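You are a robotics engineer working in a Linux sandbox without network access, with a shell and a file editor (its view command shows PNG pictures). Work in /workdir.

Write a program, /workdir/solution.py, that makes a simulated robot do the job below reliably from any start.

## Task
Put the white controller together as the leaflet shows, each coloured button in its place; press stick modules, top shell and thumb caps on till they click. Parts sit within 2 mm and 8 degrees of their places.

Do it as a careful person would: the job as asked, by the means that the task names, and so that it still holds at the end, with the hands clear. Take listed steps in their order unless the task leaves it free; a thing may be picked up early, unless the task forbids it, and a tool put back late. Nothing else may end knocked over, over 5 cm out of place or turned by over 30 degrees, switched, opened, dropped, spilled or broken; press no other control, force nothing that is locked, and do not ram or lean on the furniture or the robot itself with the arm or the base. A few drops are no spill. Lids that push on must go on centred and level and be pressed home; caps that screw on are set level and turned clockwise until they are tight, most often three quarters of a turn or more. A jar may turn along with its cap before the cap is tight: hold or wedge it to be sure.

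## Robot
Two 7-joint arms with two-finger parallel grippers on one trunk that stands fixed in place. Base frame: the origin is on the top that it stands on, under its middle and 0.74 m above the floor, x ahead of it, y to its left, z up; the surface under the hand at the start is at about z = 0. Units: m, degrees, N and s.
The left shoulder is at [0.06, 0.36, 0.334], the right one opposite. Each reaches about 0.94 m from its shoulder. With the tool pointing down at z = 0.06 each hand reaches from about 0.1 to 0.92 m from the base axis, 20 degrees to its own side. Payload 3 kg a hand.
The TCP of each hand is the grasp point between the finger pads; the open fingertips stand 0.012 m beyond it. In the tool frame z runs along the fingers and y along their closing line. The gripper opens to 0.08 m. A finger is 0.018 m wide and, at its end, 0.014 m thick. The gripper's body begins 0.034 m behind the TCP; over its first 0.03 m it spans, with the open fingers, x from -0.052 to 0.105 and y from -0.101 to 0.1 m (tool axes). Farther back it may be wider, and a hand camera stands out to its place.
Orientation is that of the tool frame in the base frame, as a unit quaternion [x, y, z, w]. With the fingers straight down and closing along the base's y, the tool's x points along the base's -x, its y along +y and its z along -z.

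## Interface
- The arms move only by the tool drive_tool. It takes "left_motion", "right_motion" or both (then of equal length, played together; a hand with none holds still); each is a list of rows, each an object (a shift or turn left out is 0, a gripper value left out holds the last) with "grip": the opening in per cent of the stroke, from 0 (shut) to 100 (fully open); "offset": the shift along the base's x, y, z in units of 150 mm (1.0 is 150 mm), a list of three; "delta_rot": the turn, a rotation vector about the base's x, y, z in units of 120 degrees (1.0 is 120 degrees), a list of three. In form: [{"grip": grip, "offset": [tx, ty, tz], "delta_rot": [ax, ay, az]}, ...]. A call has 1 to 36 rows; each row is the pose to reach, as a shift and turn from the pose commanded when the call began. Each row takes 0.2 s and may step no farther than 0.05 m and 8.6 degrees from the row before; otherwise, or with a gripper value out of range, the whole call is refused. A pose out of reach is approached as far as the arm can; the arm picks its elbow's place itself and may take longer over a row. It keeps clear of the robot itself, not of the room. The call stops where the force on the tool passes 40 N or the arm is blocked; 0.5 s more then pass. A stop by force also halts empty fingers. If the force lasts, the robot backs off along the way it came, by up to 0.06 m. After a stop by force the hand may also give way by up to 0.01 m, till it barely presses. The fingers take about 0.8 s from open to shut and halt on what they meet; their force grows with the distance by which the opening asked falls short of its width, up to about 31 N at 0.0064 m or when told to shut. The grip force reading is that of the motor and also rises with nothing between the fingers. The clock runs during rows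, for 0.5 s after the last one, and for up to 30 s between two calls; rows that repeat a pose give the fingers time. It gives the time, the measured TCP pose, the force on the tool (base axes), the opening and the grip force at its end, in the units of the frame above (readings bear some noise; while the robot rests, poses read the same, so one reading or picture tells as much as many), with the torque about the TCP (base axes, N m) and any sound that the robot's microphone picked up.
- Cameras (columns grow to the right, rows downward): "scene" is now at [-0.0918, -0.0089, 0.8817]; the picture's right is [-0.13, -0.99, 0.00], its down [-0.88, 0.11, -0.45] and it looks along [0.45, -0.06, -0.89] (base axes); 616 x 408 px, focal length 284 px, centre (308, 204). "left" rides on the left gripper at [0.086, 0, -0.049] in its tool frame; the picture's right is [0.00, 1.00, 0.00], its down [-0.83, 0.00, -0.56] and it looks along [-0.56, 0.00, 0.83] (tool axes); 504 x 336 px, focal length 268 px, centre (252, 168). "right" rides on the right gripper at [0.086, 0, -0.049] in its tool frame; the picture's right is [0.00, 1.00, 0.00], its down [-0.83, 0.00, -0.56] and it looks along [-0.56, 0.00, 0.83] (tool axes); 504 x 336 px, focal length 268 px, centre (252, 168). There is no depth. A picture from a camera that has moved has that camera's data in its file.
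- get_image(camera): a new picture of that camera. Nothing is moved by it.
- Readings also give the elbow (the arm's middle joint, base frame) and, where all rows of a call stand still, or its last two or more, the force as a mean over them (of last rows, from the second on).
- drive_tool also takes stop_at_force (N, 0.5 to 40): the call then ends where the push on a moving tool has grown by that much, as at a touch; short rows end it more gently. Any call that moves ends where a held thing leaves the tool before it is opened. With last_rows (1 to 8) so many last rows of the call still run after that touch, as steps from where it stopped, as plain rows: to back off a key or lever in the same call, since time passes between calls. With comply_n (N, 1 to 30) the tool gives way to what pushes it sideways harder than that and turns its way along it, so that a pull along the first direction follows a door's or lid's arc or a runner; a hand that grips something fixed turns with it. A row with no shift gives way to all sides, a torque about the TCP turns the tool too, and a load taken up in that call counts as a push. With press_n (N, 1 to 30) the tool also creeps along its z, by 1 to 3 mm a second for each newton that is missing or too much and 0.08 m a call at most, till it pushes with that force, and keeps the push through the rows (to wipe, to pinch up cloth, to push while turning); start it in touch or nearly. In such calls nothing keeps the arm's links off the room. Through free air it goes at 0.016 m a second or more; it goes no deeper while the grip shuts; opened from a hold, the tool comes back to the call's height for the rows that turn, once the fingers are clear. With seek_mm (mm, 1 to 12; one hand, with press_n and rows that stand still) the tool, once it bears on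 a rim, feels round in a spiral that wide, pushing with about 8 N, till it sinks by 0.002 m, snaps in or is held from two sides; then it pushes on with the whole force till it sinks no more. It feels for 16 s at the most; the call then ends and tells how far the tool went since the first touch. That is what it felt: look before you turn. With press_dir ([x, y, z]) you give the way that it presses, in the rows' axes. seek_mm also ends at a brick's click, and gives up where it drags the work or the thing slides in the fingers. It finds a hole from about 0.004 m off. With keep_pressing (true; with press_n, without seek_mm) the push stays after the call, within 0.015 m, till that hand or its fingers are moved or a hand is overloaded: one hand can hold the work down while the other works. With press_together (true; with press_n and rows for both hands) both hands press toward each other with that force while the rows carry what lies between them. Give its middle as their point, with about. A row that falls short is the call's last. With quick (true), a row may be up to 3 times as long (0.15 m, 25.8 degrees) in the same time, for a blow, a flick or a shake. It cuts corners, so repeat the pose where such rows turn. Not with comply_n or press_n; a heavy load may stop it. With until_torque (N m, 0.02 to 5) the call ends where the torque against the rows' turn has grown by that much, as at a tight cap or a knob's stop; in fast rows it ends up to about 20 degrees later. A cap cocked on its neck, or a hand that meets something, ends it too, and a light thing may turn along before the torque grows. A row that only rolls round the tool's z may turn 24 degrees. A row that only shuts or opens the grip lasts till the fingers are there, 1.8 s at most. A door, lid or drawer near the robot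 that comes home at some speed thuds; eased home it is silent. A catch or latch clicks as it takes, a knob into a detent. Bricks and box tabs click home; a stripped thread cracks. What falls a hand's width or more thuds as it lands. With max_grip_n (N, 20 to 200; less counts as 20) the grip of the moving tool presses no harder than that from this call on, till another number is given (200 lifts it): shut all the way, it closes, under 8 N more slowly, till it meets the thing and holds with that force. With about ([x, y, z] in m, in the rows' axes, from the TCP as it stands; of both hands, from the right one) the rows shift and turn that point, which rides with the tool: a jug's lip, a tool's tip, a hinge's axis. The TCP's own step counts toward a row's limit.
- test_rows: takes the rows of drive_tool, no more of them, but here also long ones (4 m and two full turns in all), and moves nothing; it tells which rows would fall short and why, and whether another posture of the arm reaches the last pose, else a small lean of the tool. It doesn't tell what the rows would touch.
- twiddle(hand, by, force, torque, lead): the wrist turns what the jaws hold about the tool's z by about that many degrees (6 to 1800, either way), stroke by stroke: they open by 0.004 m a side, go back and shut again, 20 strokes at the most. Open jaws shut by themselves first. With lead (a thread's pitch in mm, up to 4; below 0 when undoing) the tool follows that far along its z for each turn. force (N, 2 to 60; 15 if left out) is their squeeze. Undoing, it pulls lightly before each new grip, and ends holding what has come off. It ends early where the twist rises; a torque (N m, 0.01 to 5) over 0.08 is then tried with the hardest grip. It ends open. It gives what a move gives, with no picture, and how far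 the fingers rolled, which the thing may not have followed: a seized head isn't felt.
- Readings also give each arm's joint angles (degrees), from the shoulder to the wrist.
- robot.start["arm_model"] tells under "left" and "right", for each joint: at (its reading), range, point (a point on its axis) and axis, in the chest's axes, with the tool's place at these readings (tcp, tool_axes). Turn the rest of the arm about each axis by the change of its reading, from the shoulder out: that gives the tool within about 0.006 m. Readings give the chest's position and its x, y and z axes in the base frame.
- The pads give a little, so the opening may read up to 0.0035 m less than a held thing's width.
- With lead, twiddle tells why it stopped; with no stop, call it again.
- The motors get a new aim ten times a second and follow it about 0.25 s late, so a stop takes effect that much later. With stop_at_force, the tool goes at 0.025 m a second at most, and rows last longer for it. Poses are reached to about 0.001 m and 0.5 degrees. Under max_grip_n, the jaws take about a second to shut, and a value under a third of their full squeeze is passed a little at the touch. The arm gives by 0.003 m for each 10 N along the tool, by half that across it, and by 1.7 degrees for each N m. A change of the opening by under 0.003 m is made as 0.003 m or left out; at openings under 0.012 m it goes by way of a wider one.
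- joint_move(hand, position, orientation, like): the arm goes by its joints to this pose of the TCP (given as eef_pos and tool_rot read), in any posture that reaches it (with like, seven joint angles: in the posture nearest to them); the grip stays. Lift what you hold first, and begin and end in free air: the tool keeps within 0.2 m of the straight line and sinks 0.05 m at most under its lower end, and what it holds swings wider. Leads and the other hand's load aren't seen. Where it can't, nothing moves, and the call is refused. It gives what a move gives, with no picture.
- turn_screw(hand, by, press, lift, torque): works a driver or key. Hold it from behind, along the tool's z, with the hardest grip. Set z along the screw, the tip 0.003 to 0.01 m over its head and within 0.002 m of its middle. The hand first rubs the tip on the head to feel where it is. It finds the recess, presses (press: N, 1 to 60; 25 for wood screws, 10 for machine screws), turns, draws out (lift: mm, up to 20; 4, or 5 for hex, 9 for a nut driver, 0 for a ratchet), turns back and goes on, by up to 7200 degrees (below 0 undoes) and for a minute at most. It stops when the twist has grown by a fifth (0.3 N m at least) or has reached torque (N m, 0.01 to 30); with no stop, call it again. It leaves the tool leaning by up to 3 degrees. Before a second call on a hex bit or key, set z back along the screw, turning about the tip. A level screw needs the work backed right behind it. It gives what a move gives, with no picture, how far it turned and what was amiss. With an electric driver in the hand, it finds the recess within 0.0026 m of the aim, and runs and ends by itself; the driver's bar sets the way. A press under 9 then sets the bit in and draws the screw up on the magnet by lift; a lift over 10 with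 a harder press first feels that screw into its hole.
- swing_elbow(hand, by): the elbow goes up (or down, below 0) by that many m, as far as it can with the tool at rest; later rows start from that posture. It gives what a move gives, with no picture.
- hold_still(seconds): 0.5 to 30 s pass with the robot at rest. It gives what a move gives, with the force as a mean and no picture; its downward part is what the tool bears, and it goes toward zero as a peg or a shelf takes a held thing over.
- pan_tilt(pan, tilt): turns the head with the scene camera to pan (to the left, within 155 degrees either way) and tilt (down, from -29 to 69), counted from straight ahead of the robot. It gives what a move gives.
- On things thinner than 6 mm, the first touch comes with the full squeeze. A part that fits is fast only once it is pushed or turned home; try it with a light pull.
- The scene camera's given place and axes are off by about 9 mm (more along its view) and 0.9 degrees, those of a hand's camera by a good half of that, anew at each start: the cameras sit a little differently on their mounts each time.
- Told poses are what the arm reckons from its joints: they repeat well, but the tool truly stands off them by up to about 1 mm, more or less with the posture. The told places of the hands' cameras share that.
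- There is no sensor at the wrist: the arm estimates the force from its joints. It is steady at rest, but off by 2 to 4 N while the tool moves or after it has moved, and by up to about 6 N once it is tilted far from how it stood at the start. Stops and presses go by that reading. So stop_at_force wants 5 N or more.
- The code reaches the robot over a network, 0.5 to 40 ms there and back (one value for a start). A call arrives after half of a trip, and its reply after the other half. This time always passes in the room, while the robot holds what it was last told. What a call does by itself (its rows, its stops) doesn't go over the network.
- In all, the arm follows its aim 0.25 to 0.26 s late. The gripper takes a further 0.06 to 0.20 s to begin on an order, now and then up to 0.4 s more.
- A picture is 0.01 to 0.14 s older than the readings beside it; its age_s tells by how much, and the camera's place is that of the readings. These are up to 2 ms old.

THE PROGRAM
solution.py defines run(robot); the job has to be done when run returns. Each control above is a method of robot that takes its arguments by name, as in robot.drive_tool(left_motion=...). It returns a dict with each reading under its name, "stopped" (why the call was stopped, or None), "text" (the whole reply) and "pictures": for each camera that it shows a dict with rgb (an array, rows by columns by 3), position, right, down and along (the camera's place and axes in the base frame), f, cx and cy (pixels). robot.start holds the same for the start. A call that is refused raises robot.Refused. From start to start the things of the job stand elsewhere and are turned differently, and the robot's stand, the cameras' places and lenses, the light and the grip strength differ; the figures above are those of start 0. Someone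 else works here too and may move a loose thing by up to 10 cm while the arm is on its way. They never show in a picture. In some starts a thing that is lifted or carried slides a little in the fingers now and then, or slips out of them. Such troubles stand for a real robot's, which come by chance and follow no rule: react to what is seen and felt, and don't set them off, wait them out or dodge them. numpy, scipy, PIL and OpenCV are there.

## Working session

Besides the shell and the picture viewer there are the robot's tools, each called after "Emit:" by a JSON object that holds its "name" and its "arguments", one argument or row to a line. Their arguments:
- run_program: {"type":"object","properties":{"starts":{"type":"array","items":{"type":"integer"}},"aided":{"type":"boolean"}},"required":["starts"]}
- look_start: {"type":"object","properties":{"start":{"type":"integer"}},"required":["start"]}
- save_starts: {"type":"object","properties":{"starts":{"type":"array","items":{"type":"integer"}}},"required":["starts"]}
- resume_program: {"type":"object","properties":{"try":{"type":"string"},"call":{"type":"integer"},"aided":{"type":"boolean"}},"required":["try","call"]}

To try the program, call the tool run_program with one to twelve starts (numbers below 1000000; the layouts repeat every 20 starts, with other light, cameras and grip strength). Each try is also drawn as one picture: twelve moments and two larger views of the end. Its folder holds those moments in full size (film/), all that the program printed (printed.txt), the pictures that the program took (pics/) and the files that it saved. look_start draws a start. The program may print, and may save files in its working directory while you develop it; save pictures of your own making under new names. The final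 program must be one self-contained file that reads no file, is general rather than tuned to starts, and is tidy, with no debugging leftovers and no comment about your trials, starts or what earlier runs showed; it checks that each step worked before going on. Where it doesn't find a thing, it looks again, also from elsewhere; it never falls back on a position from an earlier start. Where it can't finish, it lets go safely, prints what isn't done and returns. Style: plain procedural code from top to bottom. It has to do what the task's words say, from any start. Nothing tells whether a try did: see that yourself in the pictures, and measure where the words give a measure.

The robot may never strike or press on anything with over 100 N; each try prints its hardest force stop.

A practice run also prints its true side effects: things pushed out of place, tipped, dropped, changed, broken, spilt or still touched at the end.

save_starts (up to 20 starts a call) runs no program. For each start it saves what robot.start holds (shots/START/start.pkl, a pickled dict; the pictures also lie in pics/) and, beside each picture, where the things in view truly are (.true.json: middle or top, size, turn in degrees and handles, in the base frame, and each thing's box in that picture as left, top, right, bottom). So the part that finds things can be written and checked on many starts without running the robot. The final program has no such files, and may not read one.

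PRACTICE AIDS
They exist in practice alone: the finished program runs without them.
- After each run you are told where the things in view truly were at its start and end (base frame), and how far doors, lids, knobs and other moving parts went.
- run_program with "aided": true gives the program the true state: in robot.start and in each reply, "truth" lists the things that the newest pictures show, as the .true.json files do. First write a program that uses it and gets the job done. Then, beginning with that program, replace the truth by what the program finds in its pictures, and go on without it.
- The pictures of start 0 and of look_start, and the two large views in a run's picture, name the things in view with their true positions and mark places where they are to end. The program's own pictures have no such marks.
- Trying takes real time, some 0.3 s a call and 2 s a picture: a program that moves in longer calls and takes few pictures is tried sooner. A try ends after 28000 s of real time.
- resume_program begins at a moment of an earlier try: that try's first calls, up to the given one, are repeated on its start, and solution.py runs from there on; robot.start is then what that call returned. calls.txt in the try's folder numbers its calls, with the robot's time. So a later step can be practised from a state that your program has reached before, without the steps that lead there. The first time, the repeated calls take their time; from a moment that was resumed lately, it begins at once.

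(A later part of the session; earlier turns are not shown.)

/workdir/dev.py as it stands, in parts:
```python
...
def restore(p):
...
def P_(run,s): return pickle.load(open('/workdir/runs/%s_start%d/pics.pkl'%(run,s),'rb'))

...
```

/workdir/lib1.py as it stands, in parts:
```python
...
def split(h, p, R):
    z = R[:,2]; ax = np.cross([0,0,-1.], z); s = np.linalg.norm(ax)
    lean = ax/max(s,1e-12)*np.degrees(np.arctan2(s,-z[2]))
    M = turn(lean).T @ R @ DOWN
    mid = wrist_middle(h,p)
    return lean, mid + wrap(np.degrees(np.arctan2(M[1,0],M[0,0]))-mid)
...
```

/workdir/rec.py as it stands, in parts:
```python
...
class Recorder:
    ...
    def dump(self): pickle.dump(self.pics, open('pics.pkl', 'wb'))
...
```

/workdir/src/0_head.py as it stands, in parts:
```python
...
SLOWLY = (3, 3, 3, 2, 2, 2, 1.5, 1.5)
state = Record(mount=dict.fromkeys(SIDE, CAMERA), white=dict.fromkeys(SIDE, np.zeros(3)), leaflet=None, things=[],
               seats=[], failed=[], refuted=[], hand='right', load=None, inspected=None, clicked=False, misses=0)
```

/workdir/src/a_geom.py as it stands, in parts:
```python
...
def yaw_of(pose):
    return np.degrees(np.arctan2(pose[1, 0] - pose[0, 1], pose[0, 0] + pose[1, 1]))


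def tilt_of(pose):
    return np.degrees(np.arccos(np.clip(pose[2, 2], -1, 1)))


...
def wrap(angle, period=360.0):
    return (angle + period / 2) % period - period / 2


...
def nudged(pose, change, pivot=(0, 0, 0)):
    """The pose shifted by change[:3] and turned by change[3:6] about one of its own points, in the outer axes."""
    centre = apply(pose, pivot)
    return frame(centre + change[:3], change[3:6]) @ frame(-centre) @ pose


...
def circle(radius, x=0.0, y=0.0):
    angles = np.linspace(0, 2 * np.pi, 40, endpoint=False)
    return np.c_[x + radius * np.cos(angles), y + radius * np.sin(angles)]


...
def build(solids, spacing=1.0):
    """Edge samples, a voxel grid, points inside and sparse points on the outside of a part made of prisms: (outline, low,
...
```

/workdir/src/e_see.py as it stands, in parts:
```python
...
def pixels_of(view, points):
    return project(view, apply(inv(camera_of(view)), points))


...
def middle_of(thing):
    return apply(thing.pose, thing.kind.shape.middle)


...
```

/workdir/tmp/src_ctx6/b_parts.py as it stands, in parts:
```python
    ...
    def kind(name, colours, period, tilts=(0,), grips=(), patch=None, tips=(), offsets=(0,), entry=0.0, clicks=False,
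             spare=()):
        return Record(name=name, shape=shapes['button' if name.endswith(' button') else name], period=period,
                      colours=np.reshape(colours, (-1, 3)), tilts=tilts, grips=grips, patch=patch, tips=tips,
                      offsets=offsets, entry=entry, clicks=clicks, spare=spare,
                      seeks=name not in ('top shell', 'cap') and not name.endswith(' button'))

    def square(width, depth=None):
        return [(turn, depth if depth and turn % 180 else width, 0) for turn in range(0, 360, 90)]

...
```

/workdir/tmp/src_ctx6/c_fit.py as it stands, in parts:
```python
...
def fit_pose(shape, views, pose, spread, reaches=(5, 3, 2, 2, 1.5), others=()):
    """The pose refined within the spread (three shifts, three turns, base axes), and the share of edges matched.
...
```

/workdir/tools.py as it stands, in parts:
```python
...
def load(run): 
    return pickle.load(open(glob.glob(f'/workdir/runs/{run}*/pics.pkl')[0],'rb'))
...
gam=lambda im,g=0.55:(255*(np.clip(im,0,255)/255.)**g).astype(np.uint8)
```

View /workdir/tmp/v.png

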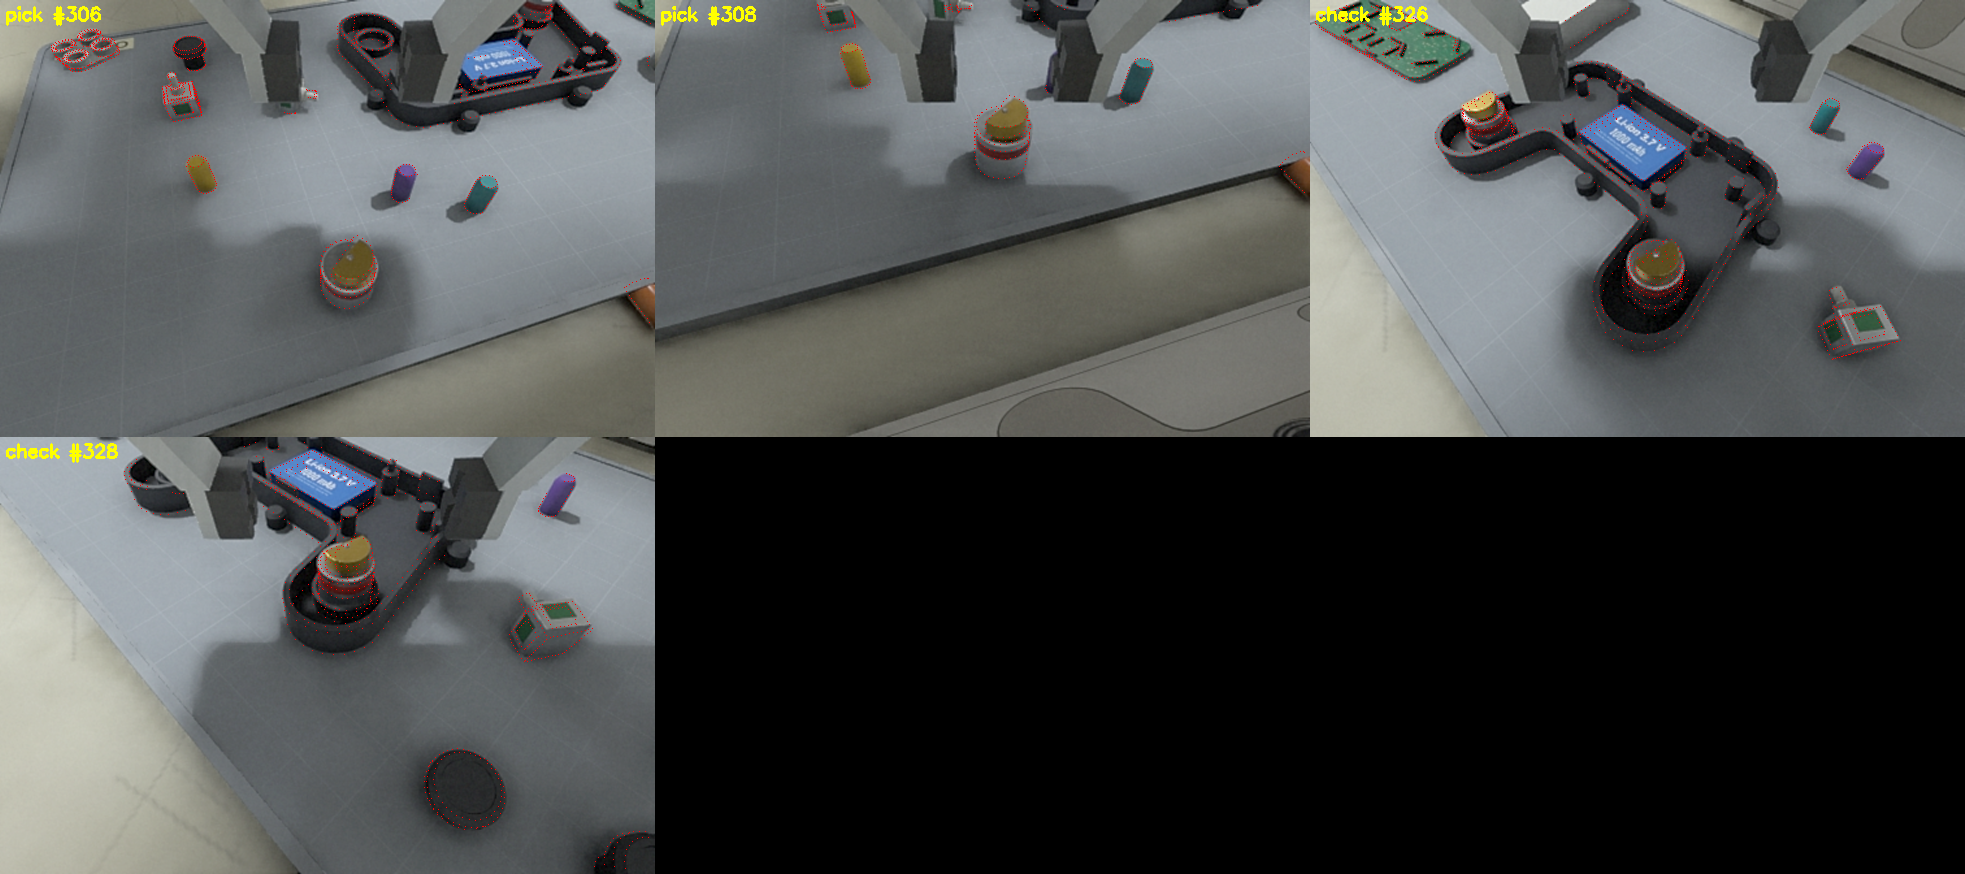

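```bash
cd /workdir && for r in 025 028; do python audit.py $r | grep -o 'moto([^)]*)' | sed 's/.* y\([-0-9]*\) .*/\1/' | tr '\n' ' '; echo; done; cat dev.py | head -60; python - <<'E'
from dev import *
import dev
P=P_('028',15)
ims=[]
for p in P:
    if p['call'] in (306,308,326,328):
        v=restore(p); T=[t for t in p['truth'] if t['name']=='rumble motor'][1]; c=pixels_of(v,1000*np.array([T['centre']]))[0].astype(int)
        ims.append(cv2.resize(p['rgb'][c[1]-40:c[1]+32,c[0]-32:c[0]+32],None,fx=7,fy=7,interpolation=cv2.INTER_CUBIC))
cv2.imwrite('tmp/v.png',np.hstack(ims)[...,::-1])
E
```

```text
-1 1 1 1 -5 0 0 0 -2 -9 -1 -1 -1 1 -1 2 0 8 1 1 -3 0 -3 2 
-1 1 -4 3 -2 -1 -1 -4 0 -2 1 -1 1 2 0 2 2 -3 2 0 -4 0 
import glob
for _f in sorted(glob.glob('/workdir/src/[0a-y]_*.py')): exec(compile(open(_f).read(),_f,'exec'))
from tools import load, save, up, grid, survey, truth, gam
import time
np.set_printoptions(precision=2,suppress=True,linewidth=200)
def mkview(p,camera=None):
    camera=camera or p.get('cam','right')
    state.reading=p['read']
    if camera!='scene' and camera+'_eef_pos' not in p['read']:
        R=np.array([p['right'],p['down'],p['along']]).T@CAMERA[:3,:3].T
        state.reading={camera+'_eef_pos':np.array(p['position'])-R@CAMERA[:3,3]/1000,camera+'_tool_rot':[0,1,0,0],camera+'_finger_gap':0.08}
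    return make_view(p,camera)
def overlay(view,items,k=4,g=0.6,crop=None,pad=15):
    im=up(gam(view.rgb,g),k).copy(); allp=[]
    for shape,pose in items:
        i,px,n=visible_edges(shape,inv(camera_of(view))@pose,view); allp.append(px)
        for u,v in px: cv2.circle(im,(int(round((u+.5)*k-.5)),int(round((v+.5)*k-.5))),0 if k<4 else 1,(255,0,0),-1)
    px=np.vstack(allp)
    if len(px)==0: return im[:10,:10]
    lo=np.maximum(px.min(0)-pad,0).astype(int)*k; hi=(px.max(0)+pad).astype(int)*k
    if crop: c=px.mean(0).astype(int); lo=np.maximum(c-crop//2,0)*k; hi=lo+crop*k
    return np.ascontiguousarray(im[lo[1]:hi[1],lo[0]:hi[0]][::-1,::-1])
def residuals(shape,views,poses,names=None,reach=2.5):
    """per edge group: best dx,dy,dz,dr"""
    data={}
    for v,pose in zip(views,poses):
        T=inv(camera_of(v))@pose; i,px,n=visible_edges(shape,T,v)
        if len(i)<5: continue
        o,c=find_edges(v,px,n,reach); out=unit((shape.first[i]+shape.second[i])*[1,1,0])
        J=np.stack([((project(v,apply(T,shape.points[i]+0.01*d))-px)*n).sum(1)/0.01 for d in (np.eye(3)[0],np.eye(3)[1],np.eye(3)[2],out)],1)
        for g in np.unique(shape.group[i]):
            m=shape.group[i]==g; data.setdefault(g,[]).append(np.c_[J[m],o[m],c[m]])
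    for g in sorted(data):
        if names is not None and g//100 not in names: continue
        D=np.vstack(data[g]); J,o,c=D[:,:4],D[:,4],D[:,5]; x=np.zeros(4)
        if len(D)<15: continue
        for s in (2,1,.6,.5,.5,.5):
            w=c/(1+((o-J@x)/s)**2)**2; x=np.linalg.solve(J.T@(J*w[:,None])+np.eye(4)*2,J.T@(w*o))
        print(g//100,'side' if g%100==99 else 'z%.1f'%((g%100-4)/2),len(D),'dx,dy,dz,dr',x,'q %.2f'%w.mean())
import pickle
STARTS=(20,21,22,23,24,26,27,33,35,36,38)
def pics(start,run='01[45]'):
    return pickle.load(open(sorted(glob.glob('/workdir/runs/%s_start%d/pics.pkl'%(run,start)))[-1],'rb'))
def true_base(P):
    c=1000*np.array([t for t in truth(P) if t['name']=='lower shell'][0]['centre']); return flat(c[0]+22,c[1],7,-90)
def setup(s):
    c=pickle.load(open('/workdir/cal.pkl','rb'))[s]; state.mount.update(c['mount']); return pics(s),c['base']
def all_truth(s):
    T=truth(survey(s%20))
    return [t for t in T if 'leaflet' not in t['name'] and 'tray' not in t['name']]
KINDS=state.kinds=make_kinds()
def log(*a): print(*a)
NAMES={'rumble motor':'motor','controller battery':'battery','controller board':'board','stick module':'module','thumb cap':'cap'}
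def tkind(t): return KINDS[NAMES.get(t['name'],t['name'])]
def prepared(s):
    P,state.base=setup(s); V=[mkview(p) for p in P if p['name']=='survey']
    state.white={'left':np.zeros(3),'right':np.zeros(3)}
    for h in SIDE: balance_white([v for v in V if v.camera==h])
    return P,V
def judge(found,T):
```

View /workdir/tmp/v.png

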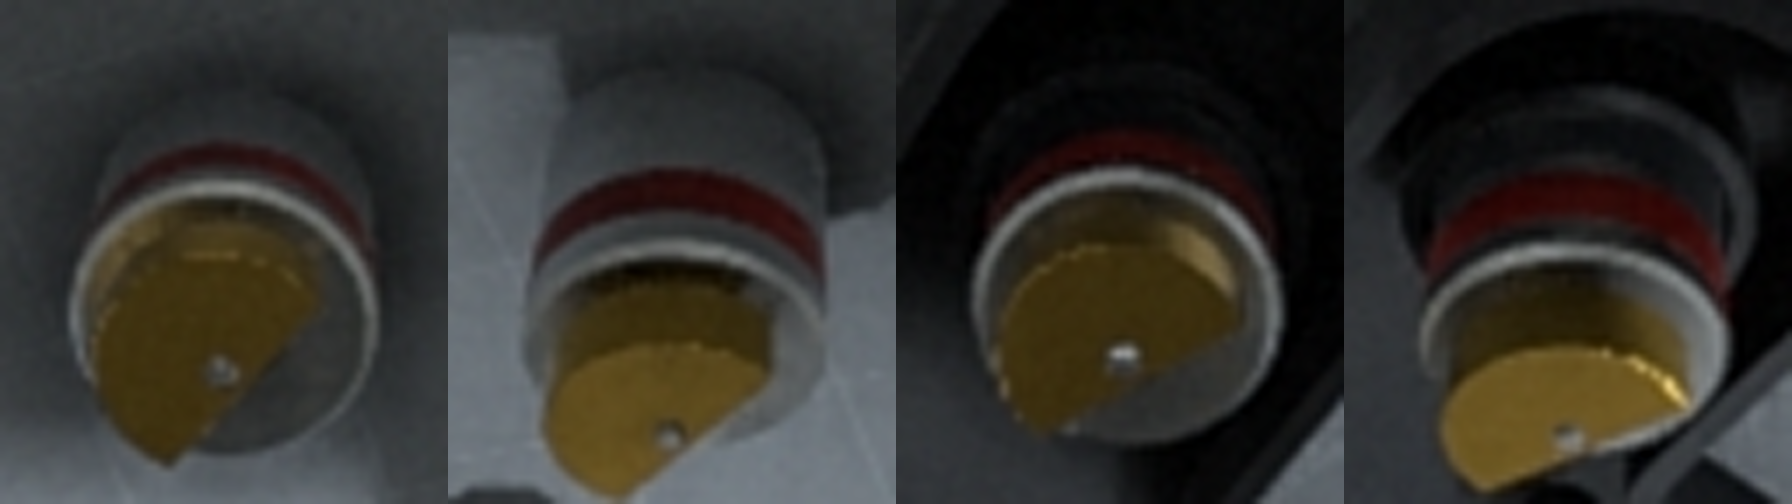

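```bash
cd /workdir && sed -n 60,100p dev.py && cat > t26.py <<'E'
from dev import *
import sys, dev, os
dev.log=lambda *a:None
if not os.path.exists('tmp/motors.pkl'):
    C=[]
    for d in glob.glob('runs/02[4578]_start*'):
        run,s=d[5:].split('_start')
        try: P=P_(run,int(s))
        except Exception as e: continue
        for a,b,c in zip(P,P[1:],P[2:]):
            if not b['truth']: continue
            if a['name']==b['name']=='pick' and c['name']=='grasp':
                n,pose=[(n,p) for n,p,_,h in c['things'] if h is not None][0]
                if n=='motor' and tilt_of(pose)<1: C.append((run,s,'pick',a,b,pose))
            elif a['name']==b['name']=='check':
                V=[restore(a),restore(b)]; th=min([t for t in state.things if not t.seated],key=lambda t:norm(middle_of(t)-V[1].told[:3,3]))
                if th.kind.name=='motor': C.append((run,s,'check',a,b,th.pose))
    pickle.dump(C,open('tmp/motors.pkl','wb'))
C=pickle.load(open('tmp/motors.pkl','rb')); D=[]
for run,s,tag,a,b,pose in C:
    V=[restore(a),restore(b)]
    T=min([t for t in b['truth'] if t['name']=='rumble motor'],key=lambda t:norm(1000*np.array(t['centre'][:2])-pose[:2,3]))
    if T['tilt']<3: D.append((run,s,tag,V,dict(state.mount),dict(state.white),pose,T))
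def wshape(fl=-2.0,r=8.4,lo=19,hi=23.5,sp=0.5):
    a=np.arccos(fl/r); t=np.linspace(-a,a,25)
    return build([(np.c_[r*np.cos(t),r*np.sin(t)],lo,hi)],sp)
if __name__=='__main__':
  print(len(D))
  for kw in [{},dict(fl=-1.5),dict(fl=-1.0),dict(fl=-2.5),dict(r=8.0),dict(r=8.8),dict(lo=23.0),dict(lo=23,fl=-1.5),dict(lo=20)]:
    W=wshape(**kw); E=[];M=[];Z=[]
    for run,s,tag,V,mount,white,pose,T in D:
        state.mount.update(mount)
        p,m=fit_pose(W,V,pose,[1,1,1.2,0,0,8],SLOWLY); E.append(wrap(yaw_of(p)-T['yaw'])); M.append(m); Z.append(p[2,3]-pose[2,3])
    E=np.array(E); print(kw,'match %.3f dz %.2f rms %.2f'%(np.mean(M),np.mean(Z),np.sqrt((E**2).mean())),np.sort(abs(E))[-6:])
  E=np.array([wrap(yaw_of(d[6])-d[7]['yaw']) for d in D]); print('old',np.sqrt((E**2).mean()),np.sort(abs(E))[-6:])
E
time python t26.py
```

```text
def judge(found,T):
    out='';used=[]
    for f in found:
        d=[norm(middle_of(f)[:2]-1000*np.array(t['centre'][:2])) if tkind(t) is f.kind else 999 for t in T]; t=T[int(np.argmin(d))]
        if min(d)<7:
            used.append(t); bad=abs(tilt_of(f.pose)-t['tilt'])>8
            if f.score<0.5 or bad: out+=' %s %.2f%s;'%(f.kind.name,f.score,' t%.0f/%d'%(tilt_of(f.pose),t['tilt']) if bad else '')
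        else: out+=' FALSE %s %.2f %s;'%(f.kind.name,f.score,middle_of(f).round())
    for t in T:
        if 'lower' not in t['name'] and not any(t is u for u in used): out+=' MISSED %s %s t%d;'%(t['name'],np.round(1000*np.array(t['centre'])),t['tilt'])
    return out
ALL=[k for k in KINDS.values() for _ in range(2 if k.name in('motor','module','cap') else 1) if k.name!='lower shell']
def restore(p):
    state.mount.update(p['mount']); state.white=dict(p['white']); state.base=p['base']; state.leaflet=p['leaflet']; state.load=None
    state.things=[]
    for n,pose,seated,held in p['things']:
        t=Record(kind=KINDS[n],pose=pose,seated=seated); state.things.append(t)
        if held is not None: t.held=held; state.load=t
    state.reading=p['read']; state.aim={h:tool_pose(h) for h in SIDE}; state.hand=p['cam']; state.failed=[]
    state.seats=make_seats([KINDS[c+' button'] for c in ('teal','yellow','purple','orange')])
    for s in state.seats:
        if s.parent is None or s.parent.filled:
            near=[t for t in state.things[1:] if t.seated and t.kind is s.kind and norm(seat_pose(s)[:3,3]-t.pose[:3,3])<6]
            if near: s.filled=near[0]
    return mkview(p)
def P_(run,s): return pickle.load(open('/workdir/runs/%s_start%d/pics.pkl'%(run,s),'rb'))

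state.arms=pickle.load(open('/workdir/shots/0/start.pkl','rb'))['arm_model']
117
{} match 0.586 dz -0.10 rms 2.91 [6.61 6.78 8.25 8.76 9.75 9.84]
{'fl': -1.5} match 0.643 dz 0.11 rms 2.48 [ 4.09  4.1   5.05  5.26 11.18 17.66]
{'fl': -1.0} match 0.601 dz 0.25 rms 3.11 [ 5.91  6.11  7.11  7.61  8.27 22.78]
{'fl': -2.5} match 0.516 dz -0.22 rms 5.21 [11.43 11.9  12.07 12.79 14.45 15.23]
{'r': 8.0} match 0.708 dz 0.19 rms 1.66 [3.67 3.97 4.05 4.11 5.2  5.29]
{'r': 8.8} match 0.515 dz 0.04 rms 3.01 [ 6.15  7.06  8.86 10.62 13.33 13.56]
{'lo': 23.0} match 0.572 dz -0.18 rms 3.24 [ 7.11  7.17  7.61  7.63  8.67 11.27]
{'lo': 23, 'fl': -1.5} match 0.655 dz 0.11 rms 1.36 [2.82 2.91 2.92 3.3  3.36 4.56]
{'lo': 20} match 0.559 dz -0.14 rms 2.11 [5.02 5.22 5.46 5.9  5.9  6.19]
old 2.541032502955449 [ 5.76  6.02  7.26  7.31  8.36 13.61]
real	0m26.764s
user	0m24.023s
sys	0m1.776s
```

```bash
cd /workdir && cat > t27.py <<'E'
from t26 import *
def motor(fl,r,lo,hi,sp=1.0):
    a=np.arccos(fl/r); t=np.linspace(-a,a,23)
    return build([(circle(10), 0, 18, 0.7, 0.7), (circle(10.02), 10.5, 14.2), (np.c_[r*np.cos(t),r*np.sin(t)],lo,hi)],sp)
for tag_,W in [(('w',fl,r,lo),wshape(fl,r,lo)) for fl,r,lo in [(-1.6,8,19),(-1.6,7.7,19),(-1.3,8,19),(-1.6,8,20),(-1.6,8,22.5)]]+[(('m',)+a,motor(*a)) for a in [(-1.6,8,19,23.5),(-1.6,8,19,24),(-1.6,8,19,23),(-1.6,8,20,23.5),(-1.6,8,18.3,23.5),(-1.6,8,19,23.5,0.6)]]:
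    E=[];M=[];Z=[]
    for run,s,tag,V,mount,white,pose,T in D:
        state.mount.update(mount)
        p,m=fit_pose(W,V,pose,[1,1,1.2,0,0,8],SLOWLY); E.append(wrap(yaw_of(p)-T['yaw'])); M.append(m); Z.append(p[2,3]-pose[2,3])
    E=np.array(E); print(tag_,'match %.3f dz %.2f rms %.2f'%(np.mean(M),np.mean(Z),np.sqrt((E**2).mean())),np.sort(abs(E))[-6:])
E
python t27.py
```

```text
('w', -1.6, 8, 19) match 0.683 dz 0.28 rms 1.42 [3.35 3.51 3.53 3.77 4.11 4.87]
('w', -1.6, 7.7, 19) match 0.590 dz 0.39 rms 3.48 [8.03 8.43 8.46 8.77 8.89 8.92]
('w', -1.3, 8, 19) match 0.624 dz 0.33 rms 3.26 [7.49 7.64 7.96 8.74 8.76 8.98]
('w', -1.6, 8, 20) match 0.613 dz 0.38 rms 1.45 [2.84 3.62 4.28 4.83 5.04 6.08]
('w', -1.6, 8, 22.5) match 0.668 dz 0.36 rms 1.00 [2.1  2.17 2.4  2.44 2.74 2.98]
('m', -1.6, 8, 19, 23.5) match 0.593 dz 0.28 rms 1.99 [4.39 4.5  4.73 4.78 5.27 5.41]
('m', -1.6, 8, 19, 24) match 0.590 dz 0.01 rms 1.46 [3.76 3.95 4.05 4.34 4.57 5.32]
('m', -1.6, 8, 19, 23) match 0.571 dz 0.47 rms 3.36 [ 7.08  7.62  7.69  8.43  9.18 11.25]
('m', -1.6, 8, 20, 23.5) match 0.577 dz 0.33 rms 2.11 [4.48 4.71 4.97 5.06 6.16 7.51]
('m', -1.6, 8, 18.3, 23.5) match 0.593 dz 0.35 rms 1.60 [4.26 4.33 4.37 4.58 4.61 5.61]
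('m', -1.6, 8, 19, 23.5, 0.6) match 0.593 dz 0.28 rms 2.03 [4.36 4.54 4.98 5.22 5.34 5.35]
```

```bash
cd /workdir && cat > t27.py <<'E'
from t26 import *
def motor(fl,r,lo,hi,sp=1.0):
    a=np.arccos(fl/r); t=np.linspace(-a,a,23)
    return build([(circle(10), 0, 18, 0.7, 0.7), (circle(10.02), 10.5, 14.2), (np.c_[r*np.cos(t),r*np.sin(t)],lo,hi)],sp)
for tag_,W in [(('m',)+a,motor(*a)) for a in [(-1.8,8,19,24),(-2,8,19,24),(-1.8,8,18.5,24),(-1.8,8,18.1,24),(-1.8,8.15,18.5,23.8),(-2,8,18.5,23.8),(-1.8,8,18.5,23.8),(-1.8,8,23,24),(-1.8,8,18.5,24.4)]]:
    E=[];M=[];Z=[];E2=[]
    for run,s,tag,V,mount,white,pose,T in D:
        state.mount.update(mount)
        p,m=fit_pose(W,V,pose,[1,1,1.2,0,0,8],SLOWLY); E.append(wrap(yaw_of(p)-T['yaw'])); M.append(m); Z.append(p[2,3]-pose[2,3])
        p,m=fit_pose(W,V,nudged(pose,[0,0,0,0,0,10*(-1)**len(E)]),[1.5,1.5,1.5,4,4,8],SLOWLY); E2.append(wrap(yaw_of(p)-T['yaw']))
    E=np.array(E);E2=np.array(E2); print(tag_,'match %.3f dz %.2f rms %.2f'%(np.mean(M),np.mean(Z),np.sqrt((E**2).mean())),np.sort(abs(E))[-4:],'%.2f'%np.sqrt((E2**2).mean()),np.sort(abs(E2))[-4:])
E
python t27.py
```

```text
('m', -1.8, 8, 19, 24) match 0.598 dz -0.00 rms 1.45 [3.95 3.98 4.23 7.65] 2.17 [ 4.98  6.03  8.97 13.45]
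('m', -2, 8, 19, 24) match 0.594 dz -0.01 rms 2.16 [5.36 5.67 6.13 9.24] 2.76 [ 7.53  9.23 10.17 10.88]
('m', -1.8, 8, 18.5, 24) match 0.592 dz 0.06 rms 1.66 [3.98 4.12 4.85 8.18] 2.34 [ 5.77  9.37  9.79 12.45]
('m', -1.8, 8, 18.1, 24) match 0.582 dz 0.03 rms 1.73 [4.49 4.69 4.94 7.86] 2.54 [ 6.36  9.05 10.86 13.21]
('m', -1.8, 8.15, 18.5, 23.8) match 0.588 dz 0.09 rms 1.46 [3.54 3.6  4.22 6.31] 2.55 [ 6.49  8.3  11.22 13.96]
('m', -2, 8, 18.5, 23.8) match 0.596 dz 0.12 rms 2.05 [5.   5.17 6.   9.04] 2.96 [ 7.48 10.03 10.41 14.66]
('m', -1.8, 8, 18.5, 23.8) match 0.602 dz 0.14 rms 1.36 [3.5  3.97 4.02 5.82] 1.99 [ 3.83  4.7   5.53 13.03]
('m', -1.8, 8, 23, 24) match 0.578 dz 0.08 rms 1.76 [3.52 3.74 6.01 7.76] 2.85 [ 6.06  8.11 10.25 16.2 ]
('m', -1.8, 8, 18.5, 24.4) match 0.568 dz 0.10 rms 2.67 [8.   9.48 9.52 9.54] 3.60 [12.03 13.01 13.91 13.97]
```

```bash
cd /workdir && cat > t27.py <<'E'
from t26 import *
for a in [(-1.6,8,22.5,23.5),(-1.6,8,22.8,23.8),(-1.7,8,23,24),(-1.6,8,23,24),(-1.6,8.1,23.4,23.8),(-1.6,8,21.5,23.8)]:
    W=wshape(*a);E=[];M=[];Z=[];E2=[];E3=[]
    for run,s,tag,V,mount,white,pose,T in D:
        state.mount.update(mount)
        p,m=fit_pose(W,V,pose,[1,1,1.2,0,0,8],SLOWLY); E.append(wrap(yaw_of(p)-T['yaw'])); M.append(m); Z.append(p[2,3]-pose[2,3])
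        q=nudged(pose,[0,0,0,0,0,12*(-1)**len(E)])
        p,m=fit_pose(W,V,q,[1,1,1.2,0,0,8],SLOWLY); E2.append(wrap(yaw_of(p)-T['yaw']))
        p,m=max((fit_pose(W,V,nudged(q,[0,0,0,0,0,y]),[1,1,1.2,0,0,8],SLOWLY) for y in (-10,0,10)),key=lambda f:f[1]); E3.append(wrap(yaw_of(p)-T['yaw']))
    f=lambda E:'%.2f %s'%(np.sqrt(np.mean(np.square(E))),np.sort(np.abs(E))[-3:])
    print(a,'match %.3f min %.2f dz %.2f'%(np.mean(M),np.min(M),np.mean(Z)),f(E),f(E2),f(E3))
E
python t27.py
```

```text
(-1.6, 8, 22.5, 23.5) match 0.668 min 0.40 dz 0.36 1.00 [2.44 2.74 2.98] 2.76 [ 5.71 16.84 18.47] 1.20 [2.87 3.16 5.26]
(-1.6, 8, 22.8, 23.8) match 0.668 min 0.40 dz 0.07 1.01 [2.43 2.61 2.7 ] 2.65 [ 5.77 16.3  16.61] 1.97 [ 3.55  5.38 16.78]
(-1.7, 8, 23, 24) match 0.670 min 0.41 dz -0.18 1.23 [3.06 3.81 4.1 ] 2.81 [10.47 16.08 16.72] 1.47 [3.79 4.27 6.97]
(-1.6, 8, 23, 24) match 0.668 min 0.40 dz -0.12 1.01 [2.43 2.61 2.81] 2.67 [ 5.66 16.39 16.79] 1.97 [ 3.63  5.   16.67]
(-1.6, 8.1, 23.4, 23.8) match 0.734 min 0.46 dz -0.01 1.14 [3.01 3.07 3.99] 2.74 [ 6.17 16.84 16.86] 1.38 [3.72 4.33 4.43]
(-1.6, 8, 21.5, 23.8) match 0.610 min 0.35 dz -0.05 1.29 [3.35 3.41 3.76] 4.22 [15.82 16.58 20.99] 1.98 [6.6  7.97 9.76]
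```

```bash
cd /workdir && cat ed.py t25.py && python - <<'E'
from dev import *
P=P_('028',16)
for p in P:
    if p['name']=='close' and p['call']>480: print(p['call'],[([round(1000*x) for x in t['centre']],t['tilt']) for t in p['truth'] if t['name']=='thumb cap'])
E
```

```text
def sub(f,a,b,n=1):
    f='/workdir/src/'+f; s=open(f).read(); assert s.count(a)>=1,(f,a); open(f,'w').write(s.replace(a,b) if n==0 else s.replace(a,b,n))
def between(f,a,b,new):
    f='/workdir/src/'+f; s=open(f).read(); i=s.index(a); j=s.index(b,i) if b else len(s); open(f,'w').write(s[:i]+new+s[j:])
from dev import *
import sys, dev
run,s=sys.argv[1],int(sys.argv[2]); P=P_(run,s); C=[p for p in P if p['name']=='close']
for k in map(int,sys.argv[3:]):
    V=[restore(p) for p in C[3*k:3*k+3]]; seat=open_seats()[0]; kind=seat.kind
    state.things=[t for t in state.things if t.seated or t.kind is not kind]
    t0=time.time(); f=find_stray(kind,V); f.seated=False; state.things.append(f)
    T=min([t for p in C[3*k:3*k+3] for t in p['truth'] if NAMES.get(t['name'],t['name'])==kind.name],key=lambda t:norm(1000*np.array(t['centre'])-middle_of(f)),default=None)
    print(k,C[3*k]['call'],kind.name,middle_of(f),'tilt %.0f score %.2f'%(tilt_of(f.pose),f.score),'stray',is_stray(f),'truth',T and (T['centre'],T['tilt']),'%.0fs'%(time.time()-t0))
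    t0=time.time(); plan=choose_plan(seat); print('   plan',plan and (plan.hand,tool_numbers(plan.hand,plan.tool),plan.gap),'%.0fs'%(time.time()-t0)); d=plan_drag(f); print('   drag',d and (d[0],tool_numbers(*d[:2]),d[2]))
514 [([257, -100, 14], 0)]
516 []
518 [([257, -100, 14], 0), ([278, -149, 14], 0)]
580 [([301, 51, 16], 16)]
582 [([301, 51, 16], 16)]
584 [([301, 51, 16], 16)]
645 [([301, 51, 16], 17), ([325, 46, 46], 0)]
647 [([301, 51, 16], 17), ([325, 46, 46], 0)]
651 [([301, 51, 16], 17), ([325, 46, 46], 0)]
696 [([303, 51, 14], 0)]
698 [([303, 51, 14], 0)]
700 [([303, 51, 14], 0)]
727 [([303, 51, 14], 0), ([438, 129, 46], 0)]
729 [([303, 51, 14], 0), ([438, 129, 46], 0)]
733 [([303, 51, 14], 0), ([438, 129, 46], 0)]
760 [([303, 51, 14], 0)]
762 [([303, 51, 14], 0)]
764 [([303, 51, 14], 0)]
791 [([303, 51, 14], 0), ([438, 129, 46], 0)]
793 [([303, 51, 14], 0), ([438, 129, 46], 0)]
797 [([303, 51, 14], 0), ([438, 129, 46], 0)]
824 [([303, 51, 14], 0)]
826 [([303, 51, 14], 0), ([438, 129, 46], 0)]
828 [([303, 51, 14], 0)]
855 [([303, 51, 14], 0), ([438, 129, 46], 0)]
857 [([303, 51, 14], 0), ([438, 129, 46], 0)]
861 [([303, 51, 14], 0), ([438, 129, 46], 0)]
888 [([303, 51, 14], 0)]
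890 [([303, 51, 14], 0)]
892 [([303, 51, 14], 0)]
919 [([303, 51, 14], 0), ([438, 129, 46], 0)]
921 [([303, 51, 14], 0), ([438, 129, 46], 0)]
925 [([303, 51, 14], 0), ([438, 129, 46], 0)]
952 [([303, 51, 14], 0)]
954 [([303, 51, 14], 0)]
956 [([303, 51, 14], 0)]
983 [([303, 51, 14], 0), ([438, 129, 46], 0)]
985 [([303, 51, 14], 0), ([438, 129, 46], 0)]
989 [([303, 51, 14], 0), ([438, 129, 46], 0)]
```

```bash
cd /workdir && python - <<'E'
from dev import *
P=P_('028',16); ims=[]
for p in P:
    if p['call'] in (580,582,584,645,647,651):
        v=restore(p); c=pixels_of(v,np.array([[301,51,16.]]))[0].astype(int)
        ims.append(cv2.resize(gam(p['rgb'],0.6)[c[1]-50:c[1]+50,c[0]-60:c[0]+60][::-1,::-1],None,fx=4,fy=4,interpolation=cv2.INTER_CUBIC))
cv2.imwrite('tmp/v.png',np.vstack([np.hstack(ims[:3]),np.hstack(ims[3:])])[...,::-1])
E
```

```text
(no output)
```

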